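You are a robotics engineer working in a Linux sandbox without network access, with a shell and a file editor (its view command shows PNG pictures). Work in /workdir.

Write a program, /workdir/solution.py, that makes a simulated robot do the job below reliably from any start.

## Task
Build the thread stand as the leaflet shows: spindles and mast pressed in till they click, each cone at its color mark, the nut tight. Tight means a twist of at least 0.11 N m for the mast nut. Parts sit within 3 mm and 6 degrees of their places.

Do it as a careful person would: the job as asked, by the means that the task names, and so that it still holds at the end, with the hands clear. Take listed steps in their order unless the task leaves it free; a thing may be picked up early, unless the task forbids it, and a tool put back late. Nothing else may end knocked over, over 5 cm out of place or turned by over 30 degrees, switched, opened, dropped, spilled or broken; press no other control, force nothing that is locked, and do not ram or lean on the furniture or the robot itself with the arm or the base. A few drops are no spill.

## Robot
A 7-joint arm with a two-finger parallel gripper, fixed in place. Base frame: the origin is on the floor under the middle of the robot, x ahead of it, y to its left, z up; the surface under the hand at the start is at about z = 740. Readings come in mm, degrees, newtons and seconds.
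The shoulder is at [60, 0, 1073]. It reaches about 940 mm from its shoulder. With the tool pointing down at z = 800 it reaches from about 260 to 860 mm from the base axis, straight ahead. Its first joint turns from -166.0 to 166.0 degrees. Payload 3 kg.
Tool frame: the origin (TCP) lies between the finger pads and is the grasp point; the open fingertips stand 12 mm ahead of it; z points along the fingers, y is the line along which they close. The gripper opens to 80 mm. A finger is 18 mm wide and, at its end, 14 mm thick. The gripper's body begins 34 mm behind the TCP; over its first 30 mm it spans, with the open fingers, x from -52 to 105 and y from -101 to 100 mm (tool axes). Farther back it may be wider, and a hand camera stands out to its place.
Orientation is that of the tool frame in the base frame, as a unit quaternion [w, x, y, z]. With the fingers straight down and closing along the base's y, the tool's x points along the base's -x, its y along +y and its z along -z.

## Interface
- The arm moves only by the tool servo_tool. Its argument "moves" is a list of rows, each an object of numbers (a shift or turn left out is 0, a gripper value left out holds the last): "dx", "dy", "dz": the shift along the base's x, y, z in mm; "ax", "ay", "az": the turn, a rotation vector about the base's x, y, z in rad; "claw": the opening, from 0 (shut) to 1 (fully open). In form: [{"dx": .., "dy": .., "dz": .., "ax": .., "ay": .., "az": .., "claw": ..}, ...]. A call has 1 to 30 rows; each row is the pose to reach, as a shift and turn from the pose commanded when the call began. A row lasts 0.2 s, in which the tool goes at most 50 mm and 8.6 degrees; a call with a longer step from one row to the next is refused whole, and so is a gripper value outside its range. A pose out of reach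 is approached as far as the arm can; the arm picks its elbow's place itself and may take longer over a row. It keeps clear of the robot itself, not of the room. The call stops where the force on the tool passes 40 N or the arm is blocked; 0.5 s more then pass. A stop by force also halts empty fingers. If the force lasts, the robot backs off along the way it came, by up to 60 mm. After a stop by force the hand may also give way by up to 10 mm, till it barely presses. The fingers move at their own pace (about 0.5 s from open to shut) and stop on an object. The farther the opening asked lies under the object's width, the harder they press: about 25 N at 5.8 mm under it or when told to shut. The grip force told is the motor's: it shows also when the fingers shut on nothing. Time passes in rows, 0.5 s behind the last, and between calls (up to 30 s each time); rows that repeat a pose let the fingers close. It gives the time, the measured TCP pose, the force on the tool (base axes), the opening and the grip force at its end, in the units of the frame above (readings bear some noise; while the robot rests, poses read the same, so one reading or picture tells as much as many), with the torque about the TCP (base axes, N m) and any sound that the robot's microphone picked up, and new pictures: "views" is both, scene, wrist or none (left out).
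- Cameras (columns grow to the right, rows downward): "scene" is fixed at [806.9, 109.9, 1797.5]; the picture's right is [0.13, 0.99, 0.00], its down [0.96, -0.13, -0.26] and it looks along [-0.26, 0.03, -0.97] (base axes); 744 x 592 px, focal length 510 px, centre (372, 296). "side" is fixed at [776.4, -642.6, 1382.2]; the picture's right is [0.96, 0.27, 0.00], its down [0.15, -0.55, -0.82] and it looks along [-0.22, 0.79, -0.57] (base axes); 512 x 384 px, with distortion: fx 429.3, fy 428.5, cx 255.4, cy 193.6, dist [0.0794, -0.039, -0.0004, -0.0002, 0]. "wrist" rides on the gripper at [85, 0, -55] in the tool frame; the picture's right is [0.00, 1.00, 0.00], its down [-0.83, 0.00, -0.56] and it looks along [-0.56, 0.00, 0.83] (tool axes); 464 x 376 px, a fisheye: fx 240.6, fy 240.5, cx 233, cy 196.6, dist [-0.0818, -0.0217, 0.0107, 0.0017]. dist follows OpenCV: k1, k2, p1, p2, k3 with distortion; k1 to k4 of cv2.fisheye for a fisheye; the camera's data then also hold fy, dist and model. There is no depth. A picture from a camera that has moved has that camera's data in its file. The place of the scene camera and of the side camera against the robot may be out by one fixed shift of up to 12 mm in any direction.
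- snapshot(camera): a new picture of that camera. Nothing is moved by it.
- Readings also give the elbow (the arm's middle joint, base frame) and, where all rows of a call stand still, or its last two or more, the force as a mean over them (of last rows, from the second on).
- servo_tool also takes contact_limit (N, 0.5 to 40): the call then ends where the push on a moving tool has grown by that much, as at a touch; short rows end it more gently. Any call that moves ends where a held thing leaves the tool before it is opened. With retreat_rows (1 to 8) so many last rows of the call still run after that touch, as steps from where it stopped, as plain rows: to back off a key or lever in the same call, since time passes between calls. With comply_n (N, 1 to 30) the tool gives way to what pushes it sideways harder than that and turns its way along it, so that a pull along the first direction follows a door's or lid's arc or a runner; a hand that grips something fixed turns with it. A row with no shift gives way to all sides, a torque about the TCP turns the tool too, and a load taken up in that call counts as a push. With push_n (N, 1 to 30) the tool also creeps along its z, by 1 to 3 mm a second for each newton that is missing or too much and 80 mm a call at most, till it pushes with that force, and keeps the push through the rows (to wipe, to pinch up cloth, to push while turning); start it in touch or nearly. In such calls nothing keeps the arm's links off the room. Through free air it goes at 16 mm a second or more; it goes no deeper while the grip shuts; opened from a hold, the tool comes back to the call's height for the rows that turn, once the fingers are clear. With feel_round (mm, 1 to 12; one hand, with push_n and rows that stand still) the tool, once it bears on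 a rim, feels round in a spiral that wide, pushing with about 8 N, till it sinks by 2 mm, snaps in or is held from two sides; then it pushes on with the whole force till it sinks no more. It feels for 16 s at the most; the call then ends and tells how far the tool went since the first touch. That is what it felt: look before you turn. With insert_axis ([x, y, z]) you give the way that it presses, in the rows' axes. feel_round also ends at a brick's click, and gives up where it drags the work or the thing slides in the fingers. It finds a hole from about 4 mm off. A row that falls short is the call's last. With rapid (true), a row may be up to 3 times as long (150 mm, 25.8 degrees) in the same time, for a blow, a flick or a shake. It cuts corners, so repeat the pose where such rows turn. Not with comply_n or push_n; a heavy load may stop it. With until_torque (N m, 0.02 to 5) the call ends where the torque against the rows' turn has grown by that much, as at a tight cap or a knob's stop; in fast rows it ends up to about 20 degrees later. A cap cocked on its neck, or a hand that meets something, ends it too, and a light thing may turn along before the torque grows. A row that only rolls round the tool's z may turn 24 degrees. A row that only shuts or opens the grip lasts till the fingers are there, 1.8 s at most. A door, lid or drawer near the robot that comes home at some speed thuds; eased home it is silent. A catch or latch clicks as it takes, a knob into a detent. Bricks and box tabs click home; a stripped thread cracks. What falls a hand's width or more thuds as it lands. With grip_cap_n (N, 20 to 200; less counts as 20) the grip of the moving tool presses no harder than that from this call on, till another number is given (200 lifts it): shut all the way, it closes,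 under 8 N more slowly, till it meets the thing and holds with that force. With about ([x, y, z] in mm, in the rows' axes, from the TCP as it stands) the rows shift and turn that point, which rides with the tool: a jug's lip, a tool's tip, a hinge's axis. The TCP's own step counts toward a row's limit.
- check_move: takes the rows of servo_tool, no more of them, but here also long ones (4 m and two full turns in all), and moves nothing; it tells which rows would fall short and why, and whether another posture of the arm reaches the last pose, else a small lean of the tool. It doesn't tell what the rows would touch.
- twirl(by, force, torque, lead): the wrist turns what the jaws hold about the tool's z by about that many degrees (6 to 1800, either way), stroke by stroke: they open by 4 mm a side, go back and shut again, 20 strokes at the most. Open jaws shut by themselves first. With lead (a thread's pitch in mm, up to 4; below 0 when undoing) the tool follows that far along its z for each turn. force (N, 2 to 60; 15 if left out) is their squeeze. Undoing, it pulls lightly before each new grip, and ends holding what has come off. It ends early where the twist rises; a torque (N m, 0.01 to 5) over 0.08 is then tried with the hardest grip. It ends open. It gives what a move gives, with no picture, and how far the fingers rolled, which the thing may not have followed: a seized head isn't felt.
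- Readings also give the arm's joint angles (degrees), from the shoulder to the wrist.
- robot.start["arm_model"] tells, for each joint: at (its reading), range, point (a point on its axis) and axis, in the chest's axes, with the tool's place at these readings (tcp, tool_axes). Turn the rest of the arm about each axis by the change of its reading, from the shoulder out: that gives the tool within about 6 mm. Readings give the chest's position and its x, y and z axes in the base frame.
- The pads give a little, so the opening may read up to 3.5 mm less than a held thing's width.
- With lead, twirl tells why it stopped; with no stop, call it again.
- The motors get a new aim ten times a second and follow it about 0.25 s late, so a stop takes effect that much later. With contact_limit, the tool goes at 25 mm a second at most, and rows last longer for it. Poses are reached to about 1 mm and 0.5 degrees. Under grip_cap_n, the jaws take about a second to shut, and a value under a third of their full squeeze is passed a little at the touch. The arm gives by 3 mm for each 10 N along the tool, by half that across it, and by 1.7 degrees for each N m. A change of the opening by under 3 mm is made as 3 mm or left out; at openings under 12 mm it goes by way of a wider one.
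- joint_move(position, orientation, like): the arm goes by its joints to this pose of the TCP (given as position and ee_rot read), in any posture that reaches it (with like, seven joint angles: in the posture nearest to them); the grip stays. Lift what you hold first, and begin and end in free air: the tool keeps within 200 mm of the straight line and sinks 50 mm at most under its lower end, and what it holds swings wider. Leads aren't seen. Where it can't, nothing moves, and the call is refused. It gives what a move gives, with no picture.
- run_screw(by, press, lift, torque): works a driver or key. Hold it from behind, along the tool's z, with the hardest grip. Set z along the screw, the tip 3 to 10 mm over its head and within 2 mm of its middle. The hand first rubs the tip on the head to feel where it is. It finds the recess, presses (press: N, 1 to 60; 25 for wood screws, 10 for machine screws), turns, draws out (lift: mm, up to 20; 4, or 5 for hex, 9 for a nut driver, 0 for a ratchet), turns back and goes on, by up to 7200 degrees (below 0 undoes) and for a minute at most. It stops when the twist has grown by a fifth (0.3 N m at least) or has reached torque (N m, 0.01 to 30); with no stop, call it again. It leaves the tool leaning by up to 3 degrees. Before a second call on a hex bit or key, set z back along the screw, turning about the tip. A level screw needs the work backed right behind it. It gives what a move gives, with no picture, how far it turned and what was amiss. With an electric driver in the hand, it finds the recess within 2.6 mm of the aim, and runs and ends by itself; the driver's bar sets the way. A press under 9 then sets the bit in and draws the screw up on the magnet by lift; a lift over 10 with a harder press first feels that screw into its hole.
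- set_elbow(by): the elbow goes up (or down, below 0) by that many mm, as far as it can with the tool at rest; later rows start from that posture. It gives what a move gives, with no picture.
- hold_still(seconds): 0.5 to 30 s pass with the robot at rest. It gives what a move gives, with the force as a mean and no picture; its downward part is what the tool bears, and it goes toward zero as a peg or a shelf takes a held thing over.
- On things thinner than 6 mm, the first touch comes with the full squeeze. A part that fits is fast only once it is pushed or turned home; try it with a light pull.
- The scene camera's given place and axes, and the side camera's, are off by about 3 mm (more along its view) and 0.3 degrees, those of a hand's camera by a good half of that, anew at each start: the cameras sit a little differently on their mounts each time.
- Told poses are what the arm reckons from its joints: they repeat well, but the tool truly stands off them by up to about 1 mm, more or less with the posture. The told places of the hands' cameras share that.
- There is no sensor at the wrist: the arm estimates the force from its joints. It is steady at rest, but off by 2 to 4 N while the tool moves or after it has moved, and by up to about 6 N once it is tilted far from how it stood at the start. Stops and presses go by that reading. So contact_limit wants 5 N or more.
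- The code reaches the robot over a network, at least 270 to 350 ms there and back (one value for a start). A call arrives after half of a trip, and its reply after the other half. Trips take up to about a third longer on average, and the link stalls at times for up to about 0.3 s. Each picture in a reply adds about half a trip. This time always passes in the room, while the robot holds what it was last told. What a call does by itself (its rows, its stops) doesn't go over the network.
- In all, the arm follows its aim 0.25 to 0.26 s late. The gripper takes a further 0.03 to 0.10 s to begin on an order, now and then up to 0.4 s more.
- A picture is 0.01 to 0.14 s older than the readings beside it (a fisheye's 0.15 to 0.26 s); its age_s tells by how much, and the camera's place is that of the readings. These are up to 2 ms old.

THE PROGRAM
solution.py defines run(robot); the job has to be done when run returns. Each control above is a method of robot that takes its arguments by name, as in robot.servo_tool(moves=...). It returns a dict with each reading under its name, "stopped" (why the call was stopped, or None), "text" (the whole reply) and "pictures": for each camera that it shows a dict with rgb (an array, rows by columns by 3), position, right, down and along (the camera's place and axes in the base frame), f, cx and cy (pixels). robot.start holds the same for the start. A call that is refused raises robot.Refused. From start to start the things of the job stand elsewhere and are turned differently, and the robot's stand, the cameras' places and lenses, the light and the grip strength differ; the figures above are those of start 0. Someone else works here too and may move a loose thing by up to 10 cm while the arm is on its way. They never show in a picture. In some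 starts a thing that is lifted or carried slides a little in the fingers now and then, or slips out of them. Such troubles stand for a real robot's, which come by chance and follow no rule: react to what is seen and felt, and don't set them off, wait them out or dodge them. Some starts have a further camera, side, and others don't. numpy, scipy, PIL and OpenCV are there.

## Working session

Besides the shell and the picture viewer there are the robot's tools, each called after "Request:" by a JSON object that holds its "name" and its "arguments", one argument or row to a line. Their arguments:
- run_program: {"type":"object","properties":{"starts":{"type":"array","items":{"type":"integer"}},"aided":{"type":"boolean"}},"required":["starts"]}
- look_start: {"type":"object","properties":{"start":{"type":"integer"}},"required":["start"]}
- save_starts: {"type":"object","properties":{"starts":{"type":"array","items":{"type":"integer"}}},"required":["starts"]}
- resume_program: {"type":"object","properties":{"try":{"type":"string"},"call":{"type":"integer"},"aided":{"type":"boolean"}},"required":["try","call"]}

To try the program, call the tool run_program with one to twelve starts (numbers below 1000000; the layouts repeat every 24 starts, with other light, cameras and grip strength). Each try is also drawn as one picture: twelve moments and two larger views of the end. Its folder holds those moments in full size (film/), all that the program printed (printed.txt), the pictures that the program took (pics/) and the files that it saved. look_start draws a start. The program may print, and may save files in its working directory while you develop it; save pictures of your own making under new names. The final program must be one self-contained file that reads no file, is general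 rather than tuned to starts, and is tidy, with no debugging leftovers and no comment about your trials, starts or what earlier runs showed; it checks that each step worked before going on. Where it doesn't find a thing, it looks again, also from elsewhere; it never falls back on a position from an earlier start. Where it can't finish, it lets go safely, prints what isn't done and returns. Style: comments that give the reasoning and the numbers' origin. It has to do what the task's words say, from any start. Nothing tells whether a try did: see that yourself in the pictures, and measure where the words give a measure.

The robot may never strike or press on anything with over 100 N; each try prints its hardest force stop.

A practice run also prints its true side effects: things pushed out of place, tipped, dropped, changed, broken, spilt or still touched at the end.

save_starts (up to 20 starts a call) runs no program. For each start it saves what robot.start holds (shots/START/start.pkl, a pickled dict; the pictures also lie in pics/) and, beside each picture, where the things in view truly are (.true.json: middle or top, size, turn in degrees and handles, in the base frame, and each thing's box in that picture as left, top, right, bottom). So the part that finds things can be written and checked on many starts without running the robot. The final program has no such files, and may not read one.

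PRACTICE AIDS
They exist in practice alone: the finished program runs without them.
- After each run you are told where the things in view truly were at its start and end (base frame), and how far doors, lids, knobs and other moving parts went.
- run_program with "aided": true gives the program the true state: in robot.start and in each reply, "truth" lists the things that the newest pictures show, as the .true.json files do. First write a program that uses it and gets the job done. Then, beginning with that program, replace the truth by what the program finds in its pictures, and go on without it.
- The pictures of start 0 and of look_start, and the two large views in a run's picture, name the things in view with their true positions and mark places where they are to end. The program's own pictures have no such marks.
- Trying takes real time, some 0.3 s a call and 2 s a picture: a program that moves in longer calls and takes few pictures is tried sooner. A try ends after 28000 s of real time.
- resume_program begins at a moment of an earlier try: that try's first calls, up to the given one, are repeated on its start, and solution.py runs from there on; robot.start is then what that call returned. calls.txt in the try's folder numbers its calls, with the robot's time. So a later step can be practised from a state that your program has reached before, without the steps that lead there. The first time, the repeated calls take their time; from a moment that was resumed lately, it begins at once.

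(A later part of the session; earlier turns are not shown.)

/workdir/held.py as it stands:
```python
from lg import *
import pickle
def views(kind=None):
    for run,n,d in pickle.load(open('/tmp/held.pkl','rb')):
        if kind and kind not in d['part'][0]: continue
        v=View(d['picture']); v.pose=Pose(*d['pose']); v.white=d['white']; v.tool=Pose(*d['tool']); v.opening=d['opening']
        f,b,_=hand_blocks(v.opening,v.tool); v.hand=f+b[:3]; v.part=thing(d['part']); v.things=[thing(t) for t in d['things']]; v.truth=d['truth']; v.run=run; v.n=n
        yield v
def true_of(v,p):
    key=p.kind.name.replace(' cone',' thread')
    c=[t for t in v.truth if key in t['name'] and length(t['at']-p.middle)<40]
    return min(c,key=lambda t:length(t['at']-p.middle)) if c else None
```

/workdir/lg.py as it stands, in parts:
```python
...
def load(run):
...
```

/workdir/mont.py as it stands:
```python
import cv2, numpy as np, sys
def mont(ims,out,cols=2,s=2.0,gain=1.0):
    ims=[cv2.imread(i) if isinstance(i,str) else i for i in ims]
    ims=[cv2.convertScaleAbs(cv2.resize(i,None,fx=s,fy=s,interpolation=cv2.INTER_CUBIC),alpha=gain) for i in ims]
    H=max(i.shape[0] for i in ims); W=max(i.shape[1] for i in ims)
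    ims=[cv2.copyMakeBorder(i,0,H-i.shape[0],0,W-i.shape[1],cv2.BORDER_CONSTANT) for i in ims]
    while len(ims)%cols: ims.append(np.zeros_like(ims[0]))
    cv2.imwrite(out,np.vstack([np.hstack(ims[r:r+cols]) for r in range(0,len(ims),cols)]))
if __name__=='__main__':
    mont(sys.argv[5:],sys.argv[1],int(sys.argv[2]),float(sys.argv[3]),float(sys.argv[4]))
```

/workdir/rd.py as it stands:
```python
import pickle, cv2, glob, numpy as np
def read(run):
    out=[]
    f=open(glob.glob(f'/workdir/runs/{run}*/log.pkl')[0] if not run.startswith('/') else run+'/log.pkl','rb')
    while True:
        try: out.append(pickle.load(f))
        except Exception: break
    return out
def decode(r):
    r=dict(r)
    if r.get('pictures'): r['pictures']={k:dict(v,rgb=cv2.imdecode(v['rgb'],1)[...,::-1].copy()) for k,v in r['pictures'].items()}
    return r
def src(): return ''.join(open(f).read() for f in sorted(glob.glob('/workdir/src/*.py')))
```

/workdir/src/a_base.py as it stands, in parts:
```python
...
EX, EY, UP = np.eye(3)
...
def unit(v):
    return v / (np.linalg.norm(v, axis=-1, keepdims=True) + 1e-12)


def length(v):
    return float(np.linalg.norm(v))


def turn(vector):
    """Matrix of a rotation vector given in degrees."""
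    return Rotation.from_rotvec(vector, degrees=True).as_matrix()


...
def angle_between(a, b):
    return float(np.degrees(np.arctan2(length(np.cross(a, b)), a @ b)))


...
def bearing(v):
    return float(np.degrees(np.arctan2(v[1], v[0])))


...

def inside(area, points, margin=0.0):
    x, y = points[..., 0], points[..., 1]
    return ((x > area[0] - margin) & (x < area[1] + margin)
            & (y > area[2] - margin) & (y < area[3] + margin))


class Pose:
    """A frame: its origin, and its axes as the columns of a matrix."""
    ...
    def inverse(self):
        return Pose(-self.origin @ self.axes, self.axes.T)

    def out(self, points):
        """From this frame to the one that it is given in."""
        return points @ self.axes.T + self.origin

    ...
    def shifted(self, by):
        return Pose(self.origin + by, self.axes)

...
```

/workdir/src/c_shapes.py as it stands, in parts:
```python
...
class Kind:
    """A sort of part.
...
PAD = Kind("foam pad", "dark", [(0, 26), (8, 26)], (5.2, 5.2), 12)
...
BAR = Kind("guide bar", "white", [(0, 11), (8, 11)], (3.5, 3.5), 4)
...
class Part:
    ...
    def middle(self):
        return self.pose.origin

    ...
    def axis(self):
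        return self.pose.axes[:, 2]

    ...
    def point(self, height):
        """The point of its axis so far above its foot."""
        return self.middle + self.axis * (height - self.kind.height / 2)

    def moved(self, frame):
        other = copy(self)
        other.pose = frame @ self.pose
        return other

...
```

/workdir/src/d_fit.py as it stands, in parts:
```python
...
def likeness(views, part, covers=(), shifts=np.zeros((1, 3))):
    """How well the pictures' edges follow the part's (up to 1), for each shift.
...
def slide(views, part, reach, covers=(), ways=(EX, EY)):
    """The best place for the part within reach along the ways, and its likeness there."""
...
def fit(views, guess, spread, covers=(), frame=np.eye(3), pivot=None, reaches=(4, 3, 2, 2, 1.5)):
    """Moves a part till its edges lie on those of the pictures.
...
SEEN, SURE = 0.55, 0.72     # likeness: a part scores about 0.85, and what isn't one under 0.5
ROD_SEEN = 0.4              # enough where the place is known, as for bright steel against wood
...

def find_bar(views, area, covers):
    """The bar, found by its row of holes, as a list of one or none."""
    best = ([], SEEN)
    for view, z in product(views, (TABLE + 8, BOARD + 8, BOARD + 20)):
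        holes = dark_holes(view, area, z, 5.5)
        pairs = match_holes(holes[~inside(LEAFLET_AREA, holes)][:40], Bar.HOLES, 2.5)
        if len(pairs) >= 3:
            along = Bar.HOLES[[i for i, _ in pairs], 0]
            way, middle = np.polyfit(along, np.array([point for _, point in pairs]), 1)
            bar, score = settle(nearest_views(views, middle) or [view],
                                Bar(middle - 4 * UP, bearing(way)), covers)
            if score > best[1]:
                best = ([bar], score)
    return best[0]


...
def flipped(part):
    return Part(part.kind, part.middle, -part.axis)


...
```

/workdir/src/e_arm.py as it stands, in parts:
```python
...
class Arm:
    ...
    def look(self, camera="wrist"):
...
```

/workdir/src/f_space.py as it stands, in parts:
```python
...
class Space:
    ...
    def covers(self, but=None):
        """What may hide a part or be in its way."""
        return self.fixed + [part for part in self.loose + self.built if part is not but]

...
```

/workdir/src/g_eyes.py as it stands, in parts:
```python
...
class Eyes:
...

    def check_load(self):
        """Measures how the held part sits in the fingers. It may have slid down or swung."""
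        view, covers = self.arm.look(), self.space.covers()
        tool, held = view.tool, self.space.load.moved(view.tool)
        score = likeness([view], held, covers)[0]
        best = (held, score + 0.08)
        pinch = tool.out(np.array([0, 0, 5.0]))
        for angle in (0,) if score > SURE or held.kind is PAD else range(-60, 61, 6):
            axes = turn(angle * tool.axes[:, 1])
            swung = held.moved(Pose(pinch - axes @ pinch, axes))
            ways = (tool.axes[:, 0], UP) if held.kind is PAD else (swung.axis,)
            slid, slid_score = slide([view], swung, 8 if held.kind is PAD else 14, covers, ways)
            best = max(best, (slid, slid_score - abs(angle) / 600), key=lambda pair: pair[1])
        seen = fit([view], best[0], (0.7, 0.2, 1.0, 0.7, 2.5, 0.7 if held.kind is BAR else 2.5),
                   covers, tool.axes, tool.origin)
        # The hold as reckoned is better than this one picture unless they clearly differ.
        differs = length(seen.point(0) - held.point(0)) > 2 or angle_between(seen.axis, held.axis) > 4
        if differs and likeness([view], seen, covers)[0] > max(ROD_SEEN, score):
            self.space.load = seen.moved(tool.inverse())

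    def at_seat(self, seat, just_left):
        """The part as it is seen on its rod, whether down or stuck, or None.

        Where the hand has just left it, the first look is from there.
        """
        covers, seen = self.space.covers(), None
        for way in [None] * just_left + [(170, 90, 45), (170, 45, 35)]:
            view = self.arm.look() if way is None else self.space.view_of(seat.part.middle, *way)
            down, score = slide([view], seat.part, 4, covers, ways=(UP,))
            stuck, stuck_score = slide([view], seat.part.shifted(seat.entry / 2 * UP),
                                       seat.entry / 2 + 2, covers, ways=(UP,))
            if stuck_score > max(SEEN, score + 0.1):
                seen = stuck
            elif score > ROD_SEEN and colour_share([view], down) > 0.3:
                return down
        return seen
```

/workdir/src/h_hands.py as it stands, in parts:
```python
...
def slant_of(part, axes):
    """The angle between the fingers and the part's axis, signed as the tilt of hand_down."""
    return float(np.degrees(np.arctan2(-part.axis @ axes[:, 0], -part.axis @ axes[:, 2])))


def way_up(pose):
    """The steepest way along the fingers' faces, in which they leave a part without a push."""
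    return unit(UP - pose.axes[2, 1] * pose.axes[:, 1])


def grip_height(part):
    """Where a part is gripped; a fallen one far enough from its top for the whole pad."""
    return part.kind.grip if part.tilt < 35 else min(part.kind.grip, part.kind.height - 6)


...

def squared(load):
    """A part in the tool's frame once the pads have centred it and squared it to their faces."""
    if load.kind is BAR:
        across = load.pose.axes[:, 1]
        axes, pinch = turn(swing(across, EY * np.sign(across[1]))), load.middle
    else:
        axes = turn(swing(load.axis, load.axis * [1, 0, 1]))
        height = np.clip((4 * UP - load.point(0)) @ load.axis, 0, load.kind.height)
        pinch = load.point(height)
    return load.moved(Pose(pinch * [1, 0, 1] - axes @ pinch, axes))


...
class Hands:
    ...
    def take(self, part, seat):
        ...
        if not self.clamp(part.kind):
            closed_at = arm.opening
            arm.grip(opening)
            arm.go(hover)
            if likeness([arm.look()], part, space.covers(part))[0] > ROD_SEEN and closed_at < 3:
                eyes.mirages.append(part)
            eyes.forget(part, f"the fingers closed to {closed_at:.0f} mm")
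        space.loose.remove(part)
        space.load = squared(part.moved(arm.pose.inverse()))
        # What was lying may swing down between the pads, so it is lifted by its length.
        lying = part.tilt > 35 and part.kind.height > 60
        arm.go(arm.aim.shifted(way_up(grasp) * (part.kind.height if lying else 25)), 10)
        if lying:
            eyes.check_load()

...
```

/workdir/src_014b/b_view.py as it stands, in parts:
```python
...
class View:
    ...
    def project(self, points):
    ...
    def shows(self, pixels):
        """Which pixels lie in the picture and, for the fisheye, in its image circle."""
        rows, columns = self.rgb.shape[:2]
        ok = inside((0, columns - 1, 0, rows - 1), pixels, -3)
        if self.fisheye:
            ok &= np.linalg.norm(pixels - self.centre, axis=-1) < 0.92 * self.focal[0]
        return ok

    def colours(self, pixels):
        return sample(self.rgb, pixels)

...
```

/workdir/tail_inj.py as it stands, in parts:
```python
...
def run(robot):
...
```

View /workdir/v/a.png

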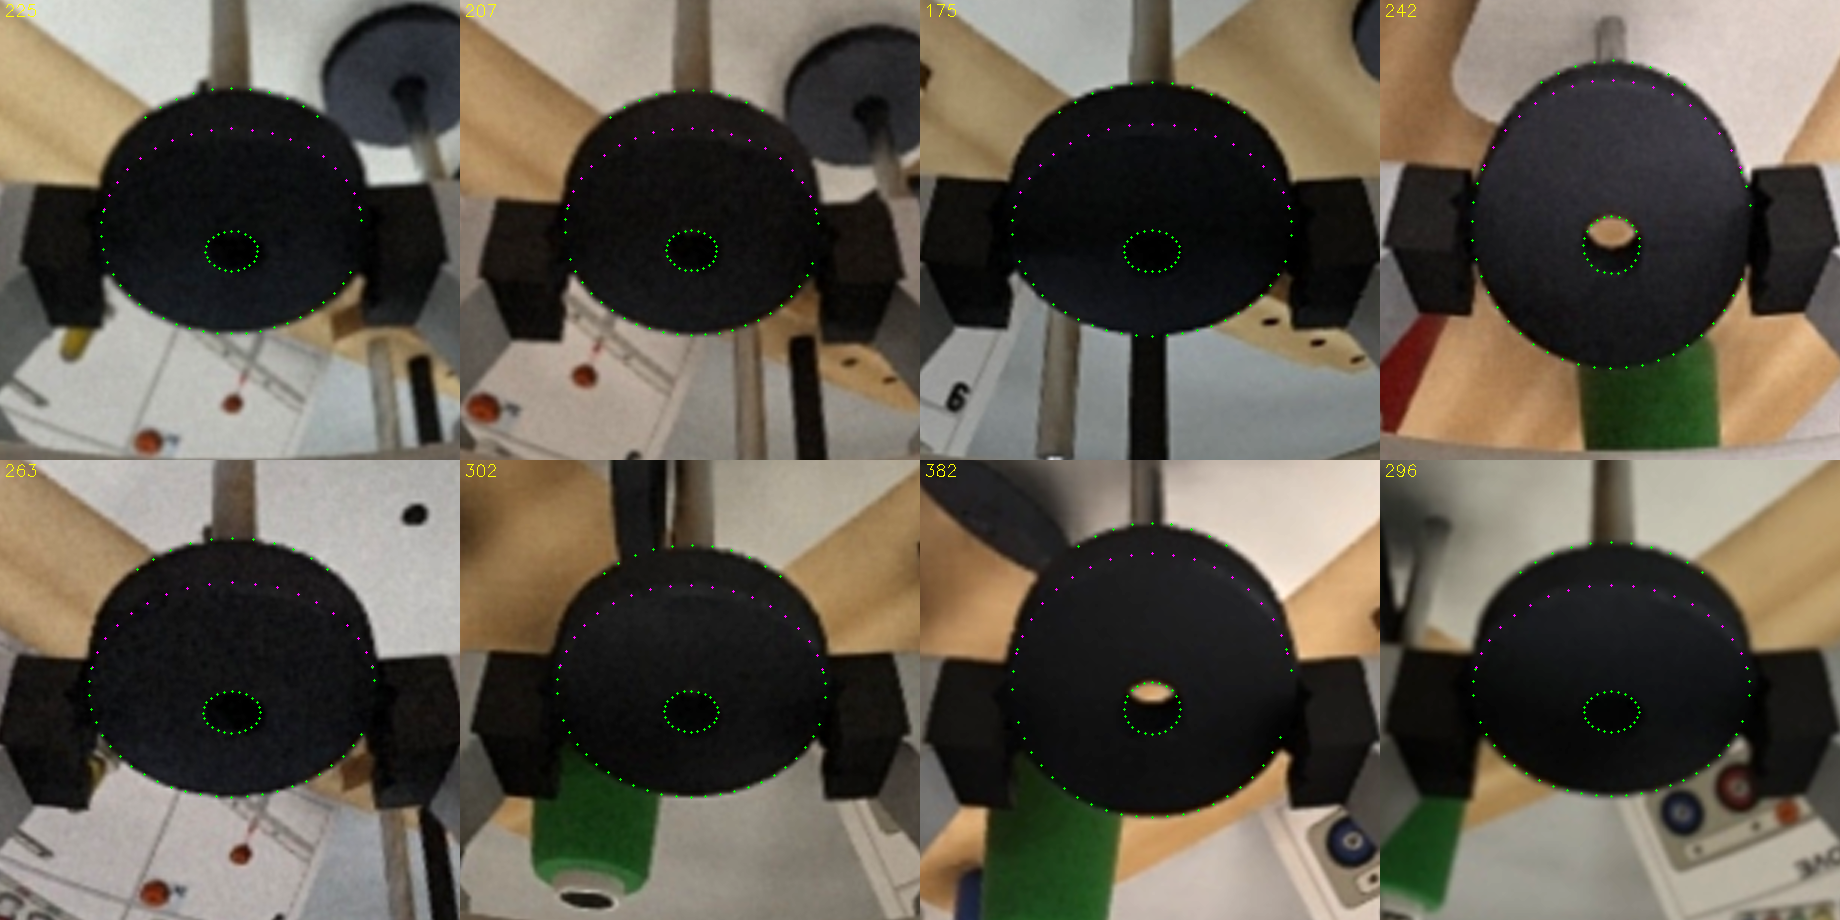

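```bash
cd /workdir; cp -r src src_019; python3 - <<'E'
import re
p='src/g_eyes.py'; s=open(p).read()
a=s.index('    def check_load(self):'); b=s.index('    def at_seat(')
s=s[:a]+'''    def check_load(self):
        """Measures how the held part sits in the fingers."""
        view = self.arm.look()
        seen = hold_in(view, self.space.load.moved(view.tool), self.space.covers())
        self.space.load = seen.moved(view.tool.inverse())

'''+s[b:]
open(p,'w').write(s)
p='src/d_fit.py'; s=open(p).read()
a=s.index('def find_bar(')
s=s[:a]+'''def hold_in(view, held, covers):
    """A held part as the hand camera shows it. It may have slid or swung between the pads."""
    tool, score = view.tool, likeness([view], held, covers)[0]
    pinch, downhill = tool.out(5 * UP), way_up(tool)
    tried = [(held, score + 0.08)]
    if held.kind is PAD:    # one picture can't tell these two ways apart; down is the likelier
        tried.append(slide([view], held.shifted(-2 * downhill), 3, covers, (downhill,)))
        along, along_score = slide([view], held, 8, covers, (tool.axes[:, 0],))
        tried.append((along, along_score - 0.06))
    else:
        tried.append(slide([view], held, 14, covers, (downhill,)))
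        for angle in range(-60, 61, 6) if max(t[1] for t in tried) < SURE else ():
            axes = turn(angle * tool.axes[:, 1])
            swung = held.moved(Pose(pinch - axes @ pinch, axes))
            swung, swung_score = slide([view], swung, 14, covers, (swung.axis,))
            tried.append((swung, swung_score - 0.05 * (angle != 0) - abs(angle) / 600))
    spread = (0.4, 0.2, 0.6, 0.7, 2.5, 0.1) if held.kind is PAD else (
        0.7, 0.2, 1.0, 0.7, 2.5, 0.7 if held.kind is BAR else 2.5)
    seen = fit([view], max(tried, key=lambda pair: pair[1])[0], spread, covers, tool.axes, tool.origin)
    # The hold as reckoned is better than this one picture unless they clearly differ.
    differs = length(seen.point(0) - held.point(0)) > 2 or angle_between(seen.axis, held.axis) > 4
    return seen if differs and likeness([view], seen, covers)[0] > max(ROD_SEEN, score) else held


'''+s[a:]
open(p,'w').write(s)
p='src/h_hands.py'; s=open(p).read()
a=s.index('def way_up('); b=s.index('def grip_height(')
wu=s[a:b]; s=s[:a]+s[b:]
s=s.replace('''def squared(load):
    """A part in the tool's frame once the pads have centred it and squared it to their faces."""
''','''def squared(load, opening):
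    """A part in the tool's frame once the pads have centred it and squared it to their faces."""
''').replace('''    return load.moved(Pose(pinch * [1, 0, 1] - axes @ pinch, axes))
''','''    load = load.moved(Pose(pinch * [1, 0, 1] - axes @ pinch, axes))
    if load.kind is PAD:
        load.pose = Pose(load.middle, np.column_stack([np.cross(EY, load.axis), EY, load.axis]))
        load.squash = opening / PAD.width
    return load
''').replace("squared(part.moved(arm.pose.inverse()))","squared(part.moved(arm.pose.inverse()), arm.opening)")
open(p,'w').write(s)
p='src/a_base.py'; s=open(p).read()
s=s.replace('def inside(area',wu+'def inside(area')
open(p,'w').write(s)
E
cat > /tmp/p.py <<'E'
from held import *
last=None;R={}
for v in views():
    again= last==v.run and v.n-ln<6
    last=v.run; ln=v.n
    if again: continue
    held=v.part
    if held.kind is PAD: held=squared(held.moved(v.tool.inverse()),v.opening).moved(v.tool)
    t=true_of(v,held)
    seen=hold_in(v,held,v.things)
    e0,e1=[(t['at']-p.middle)@v.tool.axes if t else np.zeros(3) for p in (held,seen)]
    R.setdefault(held.kind.name,[]).append(np.r_[e1])
    if seen is not held or abs(e0).max()>2.2:
        print(v.run[-3:],v.n,held.kind.name,'sl %.0f'%slant_of(held,v.tool.axes),'L %.2f %.2f'%(likeness([v],held)[0],likeness([v],seen)[0]),e0,e1,'T %.0f->%.0f'%(held.tilt,seen.tilt),t and t['tilt'], 'd',(seen.middle-held.middle)@v.tool.axes)
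for k,e in R.items(): print(k,len(e),np.mean(e,0),np.std(e,0))
E
OMP_NUM_THREADS=1 python3 - < /tmp/p.py
```

```text
t99 172 foam pad sl 0 L 0.04 0.63 [ 5.  -0.1  0.2] [ 5.5 -0.1 -3.4] T 0->3 0 d [-0.5  0.   3.5]
t99 298 cone holder sl 1 L 0.31 0.69 [ 0.2 -0.3 -3.7] [ 1.2 -0.4 -0.3] T 0->1 0 d [-1.   0.  -3.3]
t99 528 guide bar sl 0 L 0.64 0.83 [-0.2  0.9  0.8] [-3.6  0.9 -0.4] T 0->36 0 d [ 3.4 -0.   1.3]
100 178 foam pad sl -0 L 0.17 0.64 [2.1 0.  1.8] [ 2.3 -0.1 -1.7] T 0->1 0 d [-0.3  0.2  3.5]
100 207 foam pad sl 0 L 0.39 0.39 [0.5 0.1 2.3] [0.5 0.1 2.3] T 0->0 0 d [0. 0. 0.]
101 219 foam pad sl 0 L 0.60 0.60 [ 2.3  0.3 -1.3] [ 2.3  0.3 -1.3] T 0->0 0 d [0. 0. 0.]
102 244 foam pad sl -0 L 0.21 0.79 [-4.7  0.8 -0.3] [-0.2  0.8 -0.2] T 0->3 3 d [-4.5  0.  -0.1]
102 318 cone holder sl -0 L 0.41 0.77 [-1.4  0.6  3.4] [-0.2  0.7 -0.3] T 0->6 3 d [-1.3 -0.1  3.7]
105 314 cone holder sl -0 L 0.65 0.72 [-1.   0.1 -0.1] [0.2 0.  0. ] T 0->3 0 d [-1.1  0.1 -0.1]
105 338 cone holder sl 0 L 0.42 0.80 [-0.6 -0.   3.6] [ 0.1 -0.1  0.3] T 0->6 3 d [-0.6  0.1  3.3]
110 489 cone holder sl -10 L 0.27 0.73 [ 3.4  0.4 10.3] [ 4.3  0.4 -3.5] T 0->2 1 d [-0.9 -0.1 13.8]
110 619 cone holder sl -0 L 0.65 0.78 [-0.2 -0.4  0.2] [ 1.1 -0.3  0.4] T 0->2 2 d [-1.3 -0.1 -0.2]
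110 713 cone holder sl 0 L 0.37 0.83 [-0.5  0.5 -3.3] [0.5 0.4 0.1] T 0->2 0 d [-1.   0.1 -3.3]
110 800 blue cone sl -60 L 0.87 0.91 [0.7 0.3 2.4] [-0.7  0.6  0.6] T 98->95 95 d [ 1.4 -0.4  1.8]
110 915 red cone sl -0 L 0.74 0.84 [-1.  -1.1  1. ] [-1.2 -0.4  0.5] T 0->2 2 d [ 0.2 -0.8  0.5]
110 976 red cone sl 1 L 0.71 0.84 [-1.3 -0.1  1.2] [-1.7  0.5  1. ] T 0->2 2 d [ 0.4 -0.6  0.3]
111 582 cone holder sl -2 L 0.35 0.73 [-0.7 -0.   3.5] [ 0.1  0.  -0.3] T 0->2 4 d [-0.8 -0.1  3.8]
111 612 cone holder sl -2 L 0.34 0.74 [-0.4  0.1  2.5] [ 0.5  0.2 -0.6] T 0->1 3 d [-0.9 -0.1  3.1]
111 705 cone holder sl -1 L 0.38 0.67 [-0.1  0.4  2.3] [0.7 0.4 0.6] T 0->2 3 d [-0.8 -0.   1.7]
112 112 spindle sl -2 L 0.71 0.75 [0. 0. 0.] [0. 0. 0.] T 0->2 None d [0.8 0.  0.4]
112 384 spindle sl 0 L 0.53 0.73 [-1.1 -0.3  6.5] [-0.5 -0.2  0.6] T 0->1 179 d [-0.5 -0.   6. ]
112 426 spindle sl -1 L 0.59 0.73 [-2.   0.   8.6] [-4.7 -0.1  1.2] T 0->5 179 d [2.6 0.2 7.4]
112 483 spindle sl -0 L 0.47 0.61 [-0.7  0.6  5.9] [-0.9  0.4  1.4] T 0->0 178 d [0.2 0.3 4.5]
112 527 spindle sl -0 L 0.47 0.71 [-1.5  1.   8.5] [-4.9  0.7  1.3] T 0->5 178 d [3.3 0.3 7.2]
112 569 spindle sl -1 L 0.51 0.74 [-1.4  0.6  5.9] [-0.8  0.1  1.1] T 0->1 179 d [-0.7  0.6  4.8]
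112 681 spindle sl 0 L 0.44 0.70 [-0.5  0.8  7.5] [-3.9  0.2  1. ] T 0->5 178 d [3.4 0.5 6.4]
112 723 spindle sl 0 L 0.47 0.70 [-0.8  0.6  9.2] [-4.1  0.3  2.1] T 0->5 177 d [3.3 0.3 7.1]
112 799 lower mast sl -90 L 0.79 0.85 [0. 0. 0.] [0. 0. 0.] T 0->1 None d [-0.2  0.8  0. ]
112 807 lower mast sl -91 L 0.78 0.88 [0. 0. 0.] [0. 0. 0.] T 0->2 None d [ 0.2  0.5 -0.8]
112 815 lower mast sl -93 L 0.77 0.83 [0. 0. 0.] [0. 0. 0.] T 0->2 None d [ 1.5 -0.1 -1.7]
112 823 lower mast sl -95 L 0.74 0.79 [0. 0. 0.] [0. 0. 0.] T 0->2 None d [ 1.1  0.1 -1.4]
112 831 lower mast sl -97 L 0.67 0.76 [0. 0. 0.] [0. 0. 0.] T 0->2 None d [ 1.7  0.  -1. ]
113 351 foam pad sl 0 L 0.49 0.49 [-2.4  0.6  1.5] [-2.4  0.6  1.5] T 0->0 3 d [0. 0. 0.]
113 701 cone holder sl 0 L 0.33 0.81 [-0.6 -0.  -4.7] [-0.1  0.  -0.4] T 0->2 0 d [-0.5 -0.  -4.3]
113 752 cone holder sl -0 L 0.29 0.56 [0.7 0.7 2.3] [-1.7  0.9  4.7] T 0->27 48 d [ 2.4 -0.2 -2.3]
113 775 cone holder sl -0 L 0.39 0.65 [0.9 0.8 2.1] [-1.7  0.8  3.4] T 0->28 19 d [ 2.6 -0.  -1.3]
113 807 cone holder sl -0 L 0.30 0.69 [1.3 0.3 2. ] [ 1.9  0.4 -0.3] T 0->2 3 d [-0.6 -0.1  2.4]
113 819 cone holder sl -5 L 0.30 0.71 [1.3 0.4 1.3] [ 2.3  0.4 -0.2] T 0->7 6 d [-0.9  0.   1.5]
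113 894 cone holder sl -0 L 0.32 0.79 [1.3 0.5 0.8] [ 3.6  0.6 -3. ] T 0->18 18 d [-2.4 -0.1  3.8]
113 977 cone holder sl 0 L 0.51 0.70 [ 0.3  0.7 -0.5] [ 1.8  0.6 -1.1] T 0->5 5 d [-1.5  0.1  0.5]
113 988 cone holder sl -6 L 0.47 0.74 [ 1.1  0.9 -0.4] [ 1.5  0.8 -1.1] T 0->4 4 d [-0.4  0.1  0.7]
114 382 foam pad sl -10 L 0.37 0.64 [ 2.4 -0.3  0. ] [ 3.4 -0.4 -2.6] T 0->3 179 d [-1.   0.1  2.6]
114 939 cone holder sl 0 L 0.26 0.68 [ 0.2 -0.6  6.1] [ 0.7 -0.5  0.2] T 0->1 2 d [-0.5 -0.1  6. ]
114 996 blue cone sl -0 L 0.76 0.80 [-0.6 -0.4  0.5] [-1.5 -0.   0.3] T 0->1 1 d [ 1.  -0.4  0.2]
115 191 spindle sl 2 L 0.40 0.76 [0. 0. 0.] [0. 0. 0.] T 0->11 None d [-5.1 -0.3 -2.8]
115 392 spindle sl -95 L 0.18 0.49 [-2.4  0.2  1.1] [-12.5   0.1  -0.2] T 96->96 89 d [10.1  0.1  1.3]
116 795 red cone sl 45 L 0.71 0.71 [ 3.2 -0.3  1.4] [ 3.2 -0.3  1.4] T 98->98 95 d [0. 0. 0.]
spindle 68 [-0.6  0.   0.1] [1.8 0.4 0.5]
foam pad 64 [ 0.2  0.1 -0.5] [1.1 0.4 0.8]
cone holder 65 [ 0.4  0.2 -0.1] [1.  0.4 1.1]
lower mast 20 [0. 0. 0.] [0. 0. 0.]
yellow cone 8 [-0.3  0.1  0. ] [0.5 0.4 0.3]
green cone 8 [-0.6 -0.2  0.1] [0.7 0.4 0.5]
red cone 20 [-0.4 -0.1  0.6] [1.  0.4 0.6]
blue cone 12 [-0.6 -0.   0.3] [0.4 0.3 0.4]
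upper mast 8 [0. 0. 0.] [0. 0. 0.]
guide bar 8 [-0.7  0.5  0.4] [1.3 0.2 0.5]
nut 8 [0. 0. 0.] [0. 0. 0.]
```

```bash
cd /workdir; cat > /tmp/p.py <<'E'
from held import *
last=None;VS=[]
for v in views('pad'):
    again= last==v.run and v.n-ln<6
    last=v.run; ln=v.n
    if not again and true_of(v,v.part): VS.append(v)
print(len(VS), np.mean([v.opening for v in VS]), np.std([v.opening for v in VS]))
import itertools
for R,dl in itertools.product((26,25.5,25),(0,-1,-2)):
    K=Kind("foam pad","dark",[(0,R),(8,R)],(5.2,5.2),12); E=[];S=[]
    for v in VS:
        held=squared(v.part.moved(v.tool.inverse()),v.opening).moved(v.tool); t=true_of(v,held)
        held.kind=K; held.squash=(v.opening+dl)/2/R
        ray=unit(held.middle-v.pose.origin); across=np.cross(v.tool.axes[:,1],ray)
        sl=slide([v],held,6,(),(across,))[0]
        seen=fit([v],sl,(2,0.3,2,0.7,2.5,0.1),(),v.tool.axes,v.tool.origin)
        E.append((t['at']-seen.middle)@v.tool.axes); S.append(likeness([v],seen)[0])
    E=np.array(E); print(R,dl,E.mean(0),E.std(0),abs(E).max(0),round(np.mean(S),3))
E
OMP_NUM_THREADS=1 python3 - < /tmp/p.py
```

```text
64 39.9203125 0.4283615906494771
26 0 [ 0.6 -0.  -0.4] [0.9 0.4 0.8] [2.5 0.8 2.1] 0.724
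26 -1 [-0.4 -0.   0.6] [1.1 0.4 0.9] [3.9 0.8 2.8] 0.704
26 -2 [-1.1  0.   1.1] [1.4 0.4 1.2] [5.4 0.9 4.1] 0.686
25.5 0 [ 0.1 -0.  -0.1] [0.9 0.4 0.8] [2.7 0.8 1.8] 0.726
25.5 -1 [-0.8 -0.   0.7] [1.  0.4 0.8] [4.1 0.8 2.8] 0.714
25.5 -2 [-1.6 -0.   1.4] [1.2 0.4 1. ] [5.6 0.8 4.1] 0.702
25 0 [-0.4 -0.   0.3] [0.9 0.4 0.8] [3.  0.8 1.8] 0.723
25 -1 [-1.3 -0.   1. ] [0.9 0.4 0.8] [4.3 0.8 2.8] 0.717
25 -2 [-2.1 -0.   1.8] [1.1 0.4 0.9] [5.8 0.8 4.1] 0.713
```

```bash
cd /workdir; python3 - <<'E'
p='src/d_fit.py'; s=open(p).read()
a=s.index('def hold_in('); b=s.index('def find_bar(')
s=s[:a]+'''def hold_in(view, held, covers):
    """A held part as the hand camera shows it. It may have slid or swung between the pads."""
    tool, score = view.tool, likeness([view], held, covers)[0]
    if held.kind is PAD:    # it slides any way; the fit tells its distance by its size
        across = np.cross(tool.axes[:, 1], unit(held.middle - view.pose.origin))
        guess, spread = slide([view], held, 6, covers, (across,))[0], (2, 0.3, 2, 0.7, 2.5, 0.1)
    else:
        tried = [(held, score + 0.08), slide([view], held, 14, covers, (held.axis,))]
        pinch, lost = tool.out(5 * UP), max(score, tried[1][1]) < SEEN + 0.05
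        for angle in range(-60, 61, 6) if lost and held.kind is not BAR else ():
            axes = turn(angle * tool.axes[:, 1])
            swung = held.moved(Pose(pinch - axes @ pinch, axes))
            swung, swung_score = slide([view], swung, 14, covers, (swung.axis,))
            tried.append((swung, swung_score - 0.05 - abs(angle) / 600))
        guess = max(tried, key=lambda pair: pair[1])[0]
        spread = (0.7, 0.2, 1.0, 0.7, 2.5, 0.7 if held.kind is BAR else 2.5)
    seen = fit([view], guess, spread, covers, tool.axes, tool.origin)
    # The hold as reckoned is better than this one picture unless they clearly differ.
    differs = length(seen.point(0) - held.point(0)) > 2 or angle_between(seen.axis, held.axis) > 4
    return seen if differs and likeness([view], seen, covers)[0] > max(ROD_SEEN, score) else held


'''+s[b:]
open(p,'w').write(s)
E
sed -i 's/load.squash = opening \/ PAD.width/load.squash = (opening - 0.5) \/ PAD.width/' src/h_hands.py
cat > /tmp/p.py <<'E'
from lg import *
ims=[]
for run in ('019_start112','019_start115','019_start117','019_start116','019_start113','019_start110','019_start111','019_start114','018_start103','017_start103'):
    V=load(run); seen=[]
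    for n,v in V.items():
        if v.part is not None: continue
        for t in v.things:
            if t.kind.rod and 60<t.tilt<120 and length(t.middle-v.pose.origin)<150 and v.shows(v.project(t.middle)):
                tr=[x for x in v.truth if 'spindle' in x['name'] and length(x['at']-t.middle)<30]
                seen.append((n,t.kind.name,t.middle.round(0).tolist(),round(bearing(t.axis)),tr and (tr[0]['at']-t.middle).round(0).tolist()))
    print(run); [print('  ',s) for s in seen]
print([x for x in v.truth if 'spindle' in x['name']][:1])
E
OMP_NUM_THREADS=1 python3 - < /tmp/p.py
```

```text
019_start112
   (205, 'spindle', [-343.0, -233.0, 753.0], -50, [1.0, 1.0, 0.0])
   (210, 'spindle', [-343.0, -233.0, 753.0], -50, [1.0, 1.0, 0.0])
   (214, 'spindle', [-344.0, -233.0, 753.0], -49, [2.0, 2.0, 0.0])
   (234, 'spindle', [-341.0, -231.0, 753.0], 132, [1.0, 1.0, -0.0])
   (237, 'spindle', [-341.0, -231.0, 753.0], 132, [1.0, 1.0, -0.0])
   (251, 'spindle', [-340.0, -229.0, 753.0], 132, [-0.0, -0.0, 0.0])
   (255, 'spindle', [-340.0, -230.0, 753.0], 133, [0.0, 0.0, 0.0])
   (276, 'spindle', [-341.0, -231.0, 753.0], 132, [1.0, 1.0, 0.0])
   (280, 'spindle', [-341.0, -231.0, 753.0], 132, [1.0, 1.0, 0.0])
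   (292, 'spindle', [-340.0, -230.0, 753.0], 134, [-0.0, -0.0, -0.0])
   (296, 'spindle', [-340.0, -230.0, 753.0], -47, [0.0, 0.0, 0.0])
   (316, 'spindle', [-341.0, -231.0, 753.0], 132, [1.0, 1.0, 0.0])
   (320, 'spindle', [-341.0, -231.0, 753.0], 132, [1.0, 1.0, 0.0])
   (332, 'spindle', [-339.0, -229.0, 753.0], 132, [-1.0, -1.0, -0.0])
   (336, 'spindle', [-339.0, -228.0, 753.0], 131, [-1.0, -1.0, 0.0])
   (772, 'lower mast', [-136.0, -129.0, 777.0], 3, [])
   (775, 'lower mast', [-136.0, -129.0, 777.0], 3, [])
019_start115
   (203, 'spindle', [60.0, -129.0, 775.0], 176, [])
   (203, 'spindle', [60.0, -129.0, 775.0], -4, [])
   (206, 'spindle', [60.0, -129.0, 775.0], 176, [])
   (206, 'spindle', [60.0, -129.0, 775.0], -4, [])
   (221, 'spindle', [60.0, -129.0, 775.0], -4, [])
   (224, 'spindle', [60.0, -129.0, 775.0], -4, [])
   (240, 'spindle', [47.0, -215.0, 753.0], 0, [-1.0, -0.0, 0.0])
   (240, 'spindle', [48.0, -215.0, 753.0], 180, [-1.0, -0.0, 0.0])
   (243, 'spindle', [47.0, -215.0, 753.0], 0, [-1.0, -0.0, 0.0])
   (243, 'spindle', [48.0, -215.0, 753.0], 180, [-1.0, -0.0, 0.0])
   (247, 'spindle', [47.0, -215.0, 753.0], 0, [-1.0, -0.0, 0.0])
   (247, 'spindle', [47.0, -215.0, 753.0], 180, [-0.0, -0.0, 0.0])
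   (275, 'spindle', [517.0, -386.0, 744.0], -90, [])
   (280, 'spindle', [517.0, -386.0, 744.0], -90, [])
   (295, 'spindle', [418.0, -222.0, 762.0], -96, [])
   (319, 'spindle', [514.0, -375.0, 765.0], 106, [])
   (323, 'spindle', [514.0, -375.0, 765.0], 106, [])
   (338, 'spindle', [337.0, -299.0, 767.0], -6, [])
   (341, 'spindle', [337.0, -299.0, 767.0], -6, [])
   (372, 'spindle', [-125.0, -140.0, 777.0], 178, [0.0, 2.0, -2.0])
   (375, 'spindle', [-125.0, -140.0, 777.0], 178, [0.0, 2.0, -2.0])
   (379, 'spindle', [-123.0, -141.0, 776.0], -2, [-2.0, 3.0, -1.0])
   (383, 'spindle', [-124.0, -142.0, 775.0], -1, [-1.0, 4.0, 0.0])
   (435, 'lower mast', [-66.0, -211.0, 756.0], -5, [])
   (440, 'lower mast', [-66.0, -211.0, 756.0], -5, [])
   (444, 'lower mast', [-67.0, -210.0, 756.0], -4, [])
   (464, 'lower mast', [491.0, -300.0, 747.0], -60, [])
   (468, 'lower mast', [491.0, -300.0, 747.0], -60, [])
   (493, 'lower mast', [490.0, -299.0, 747.0], -60, [])
   (496, 'lower mast', [490.0, -299.0, 747.0], -60, [])
   (520, 'lower mast', [490.0, -301.0, 747.0], -60, [])
   (524, 'lower mast', [490.0, -301.0, 747.0], -60, [])
   (547, 'lower mast', [490.0, -301.0, 747.0], -60, [])
   (551, 'lower mast', [490.0, -301.0, 747.0], -60, [])
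   (574, 'lower mast', [490.0, -300.0, 747.0], -60, [])
   (578, 'lower mast', [490.0, -300.0, 747.0], -60, [])
019_start117
019_start116
019_start113
019_start110
019_start111
019_start114
018_start103
017_start103
[{'name': 'spindle', 'centre': [610.0, 161.0, 800.0], 'size': [8.0, 8.0, 91.0], 'yaw': -88.0, 'tilt': 0, 'foot_top_z': [755.0, 846.0], 'at': array([  37.8, -126.8,  800. ])}]
```

```bash
cd /workdir; cat > /tmp/p.py <<'E'
from lg import *
ims=[]
def strip(v,t,text):
    # rectified strip along the rod
    ax=t.axis; toward=unit(v.pose.origin-t.middle); side=unit(np.cross(toward,ax))
    L=t.kind.height/2+10
    a,b=np.meshgrid(np.arange(-L,L,0.125),np.arange(-9,9,0.125))
    im=v.colours(v.project(t.middle+a[...,None]*ax+b[...,None]*side))[...,::-1]
    im=cv2.convertScaleAbs(im,alpha=1.25); im=cv2.copyMakeBorder(im,0,0,0,max(0,920-im.shape[1]),0)[:,:920].copy()
    cv2.putText(im,text,(300,16),0,.55,(0,255,255),1); return im
for run,ns in (('019_start112',(205,210,214,234,237,292,296,332)),('019_start115',(203,206,240,243,247,372,375,379))):
    V=load(run)
    for n in ns:
        v=V[n]; t=[t for t in v.things if t.kind.rod and 60<t.tilt<120 and length(t.middle-v.pose.origin)<150][0]
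        if t.axis[0]<0: t=flipped(t)
        tr=[x for x in v.truth if 'spindle' in x['name'] and length(x['at']-t.middle)<30]
        ims.append(strip(v,t,f"{run[-3:]} {n} {tr and (tr[0]['yaw'],tr[0]['tilt'])}"))
mont(ims,'v/a.png',2,1)
E
OMP_NUM_THREADS=1 python3 - < /tmp/p.py
```

```text
(no output)
```

View /workdir/v/a.png

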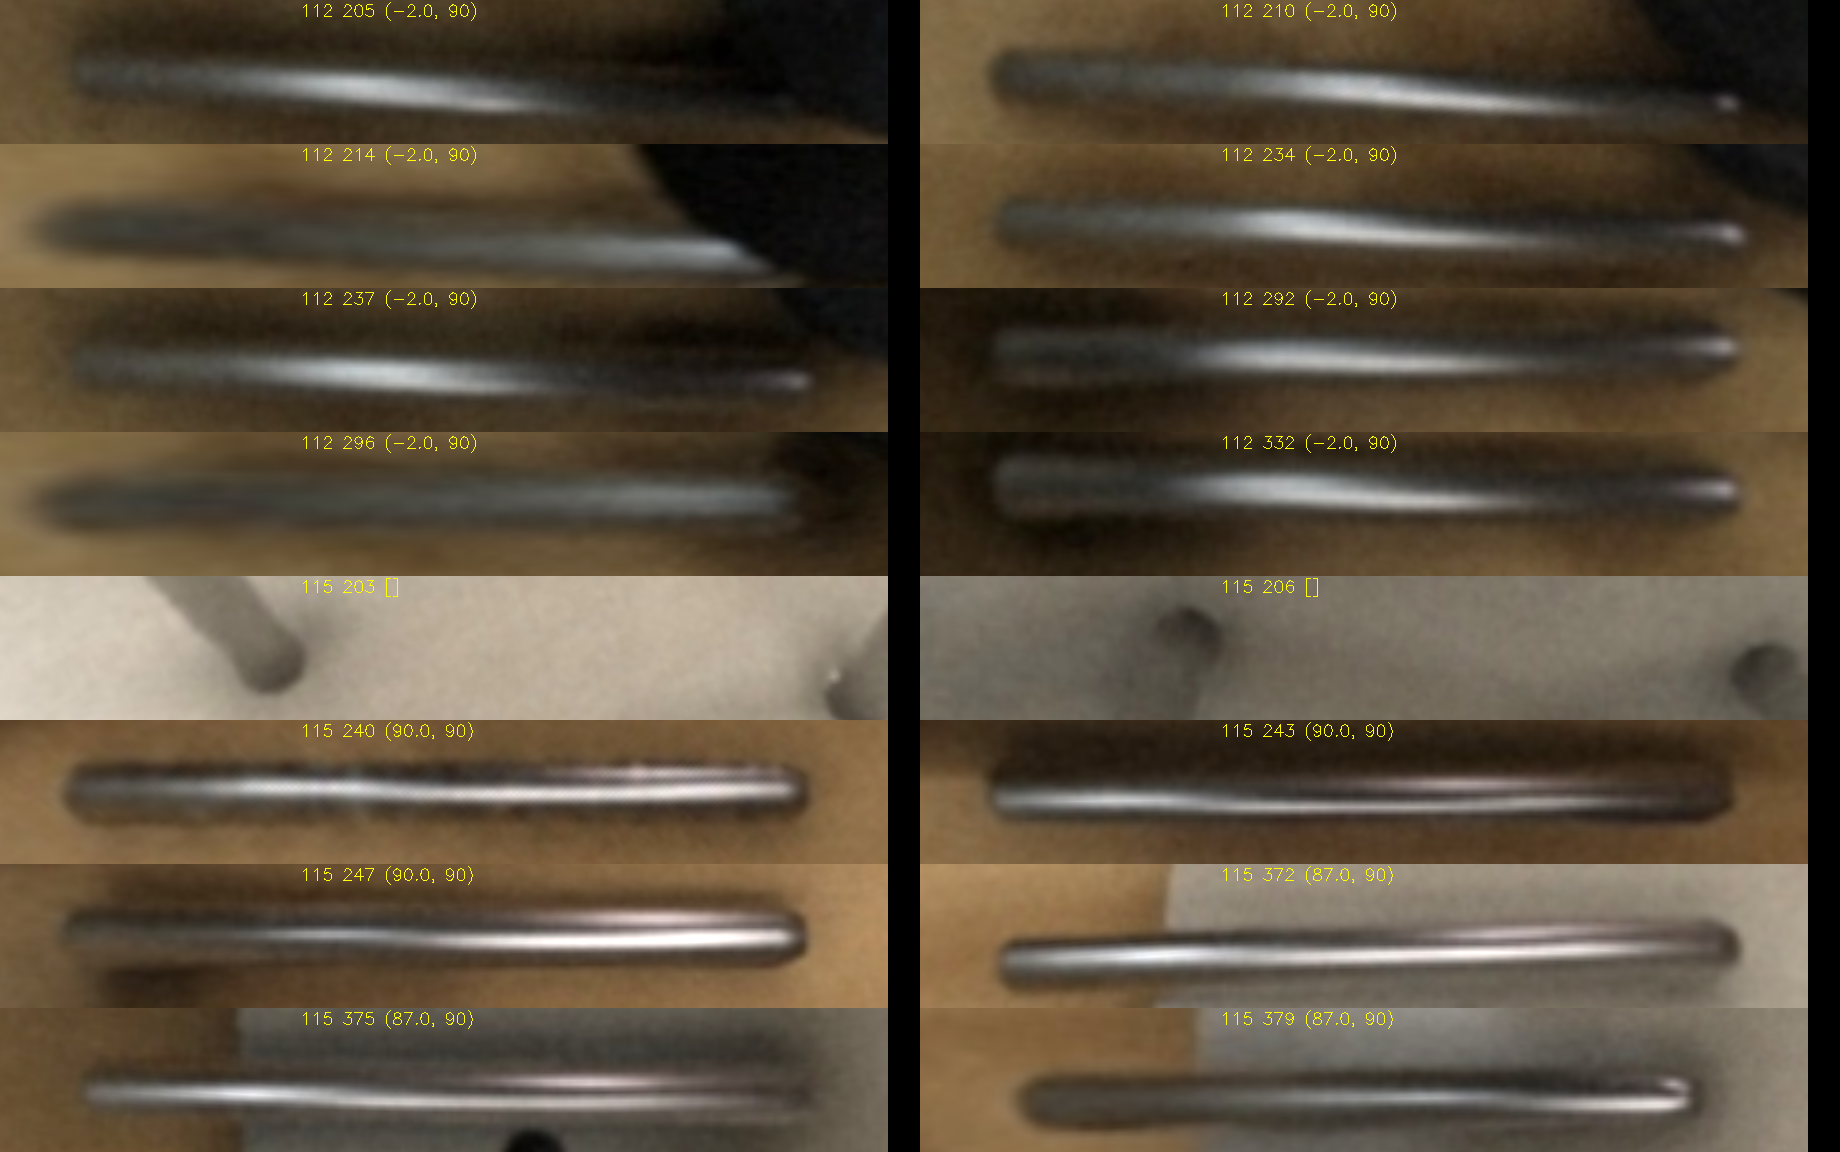

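```bash
cd /workdir; cat > /tmp/p.py <<'E'
from held import *
ims=[]
def strip(v,t,lo,hi):
    ax=t.axis; toward=unit(v.pose.origin-t.middle); side=unit(np.cross(toward,ax))
    a,b=np.meshgrid(np.arange(lo,hi,0.1),np.arange(-8,8,0.1))
    return v.colours(v.project(t.point(0)+a[...,None]*ax+b[...,None]*side))
def show(im,text):
    im=cv2.convertScaleAbs(im[...,::-1],alpha=1.25).copy()
    for y in (40,120): im[y,::6]=(0,255,0)
    im[::4,100]=(0,255,255)
    cv2.putText(im,text,(4,14),0,.5,(0,255,255),1); return im
k=0
for v in views('spindle'):
    if abs(slant_of(v.part,v.tool.axes))>60: ims.append(show(strip(v,v.part,-10,110),f'{v.run[-3:]} {v.n} flat'))
acc=[]
for v in views('spindle'):
    if abs(slant_of(v.part,v.tool.axes))<5 and v.run.startswith('014'): acc.append(strip(v,v.part,-10,110))
ims.append(show(np.mean(acc,0),'mean %d'%len(acc)))
for a in acc[:2]: ims.append(show(a,'one'))
mont(ims,'v/a.png',1,1)
E
OMP_NUM_THREADS=1 python3 - < /tmp/p.py
```

```text
(no output)
```

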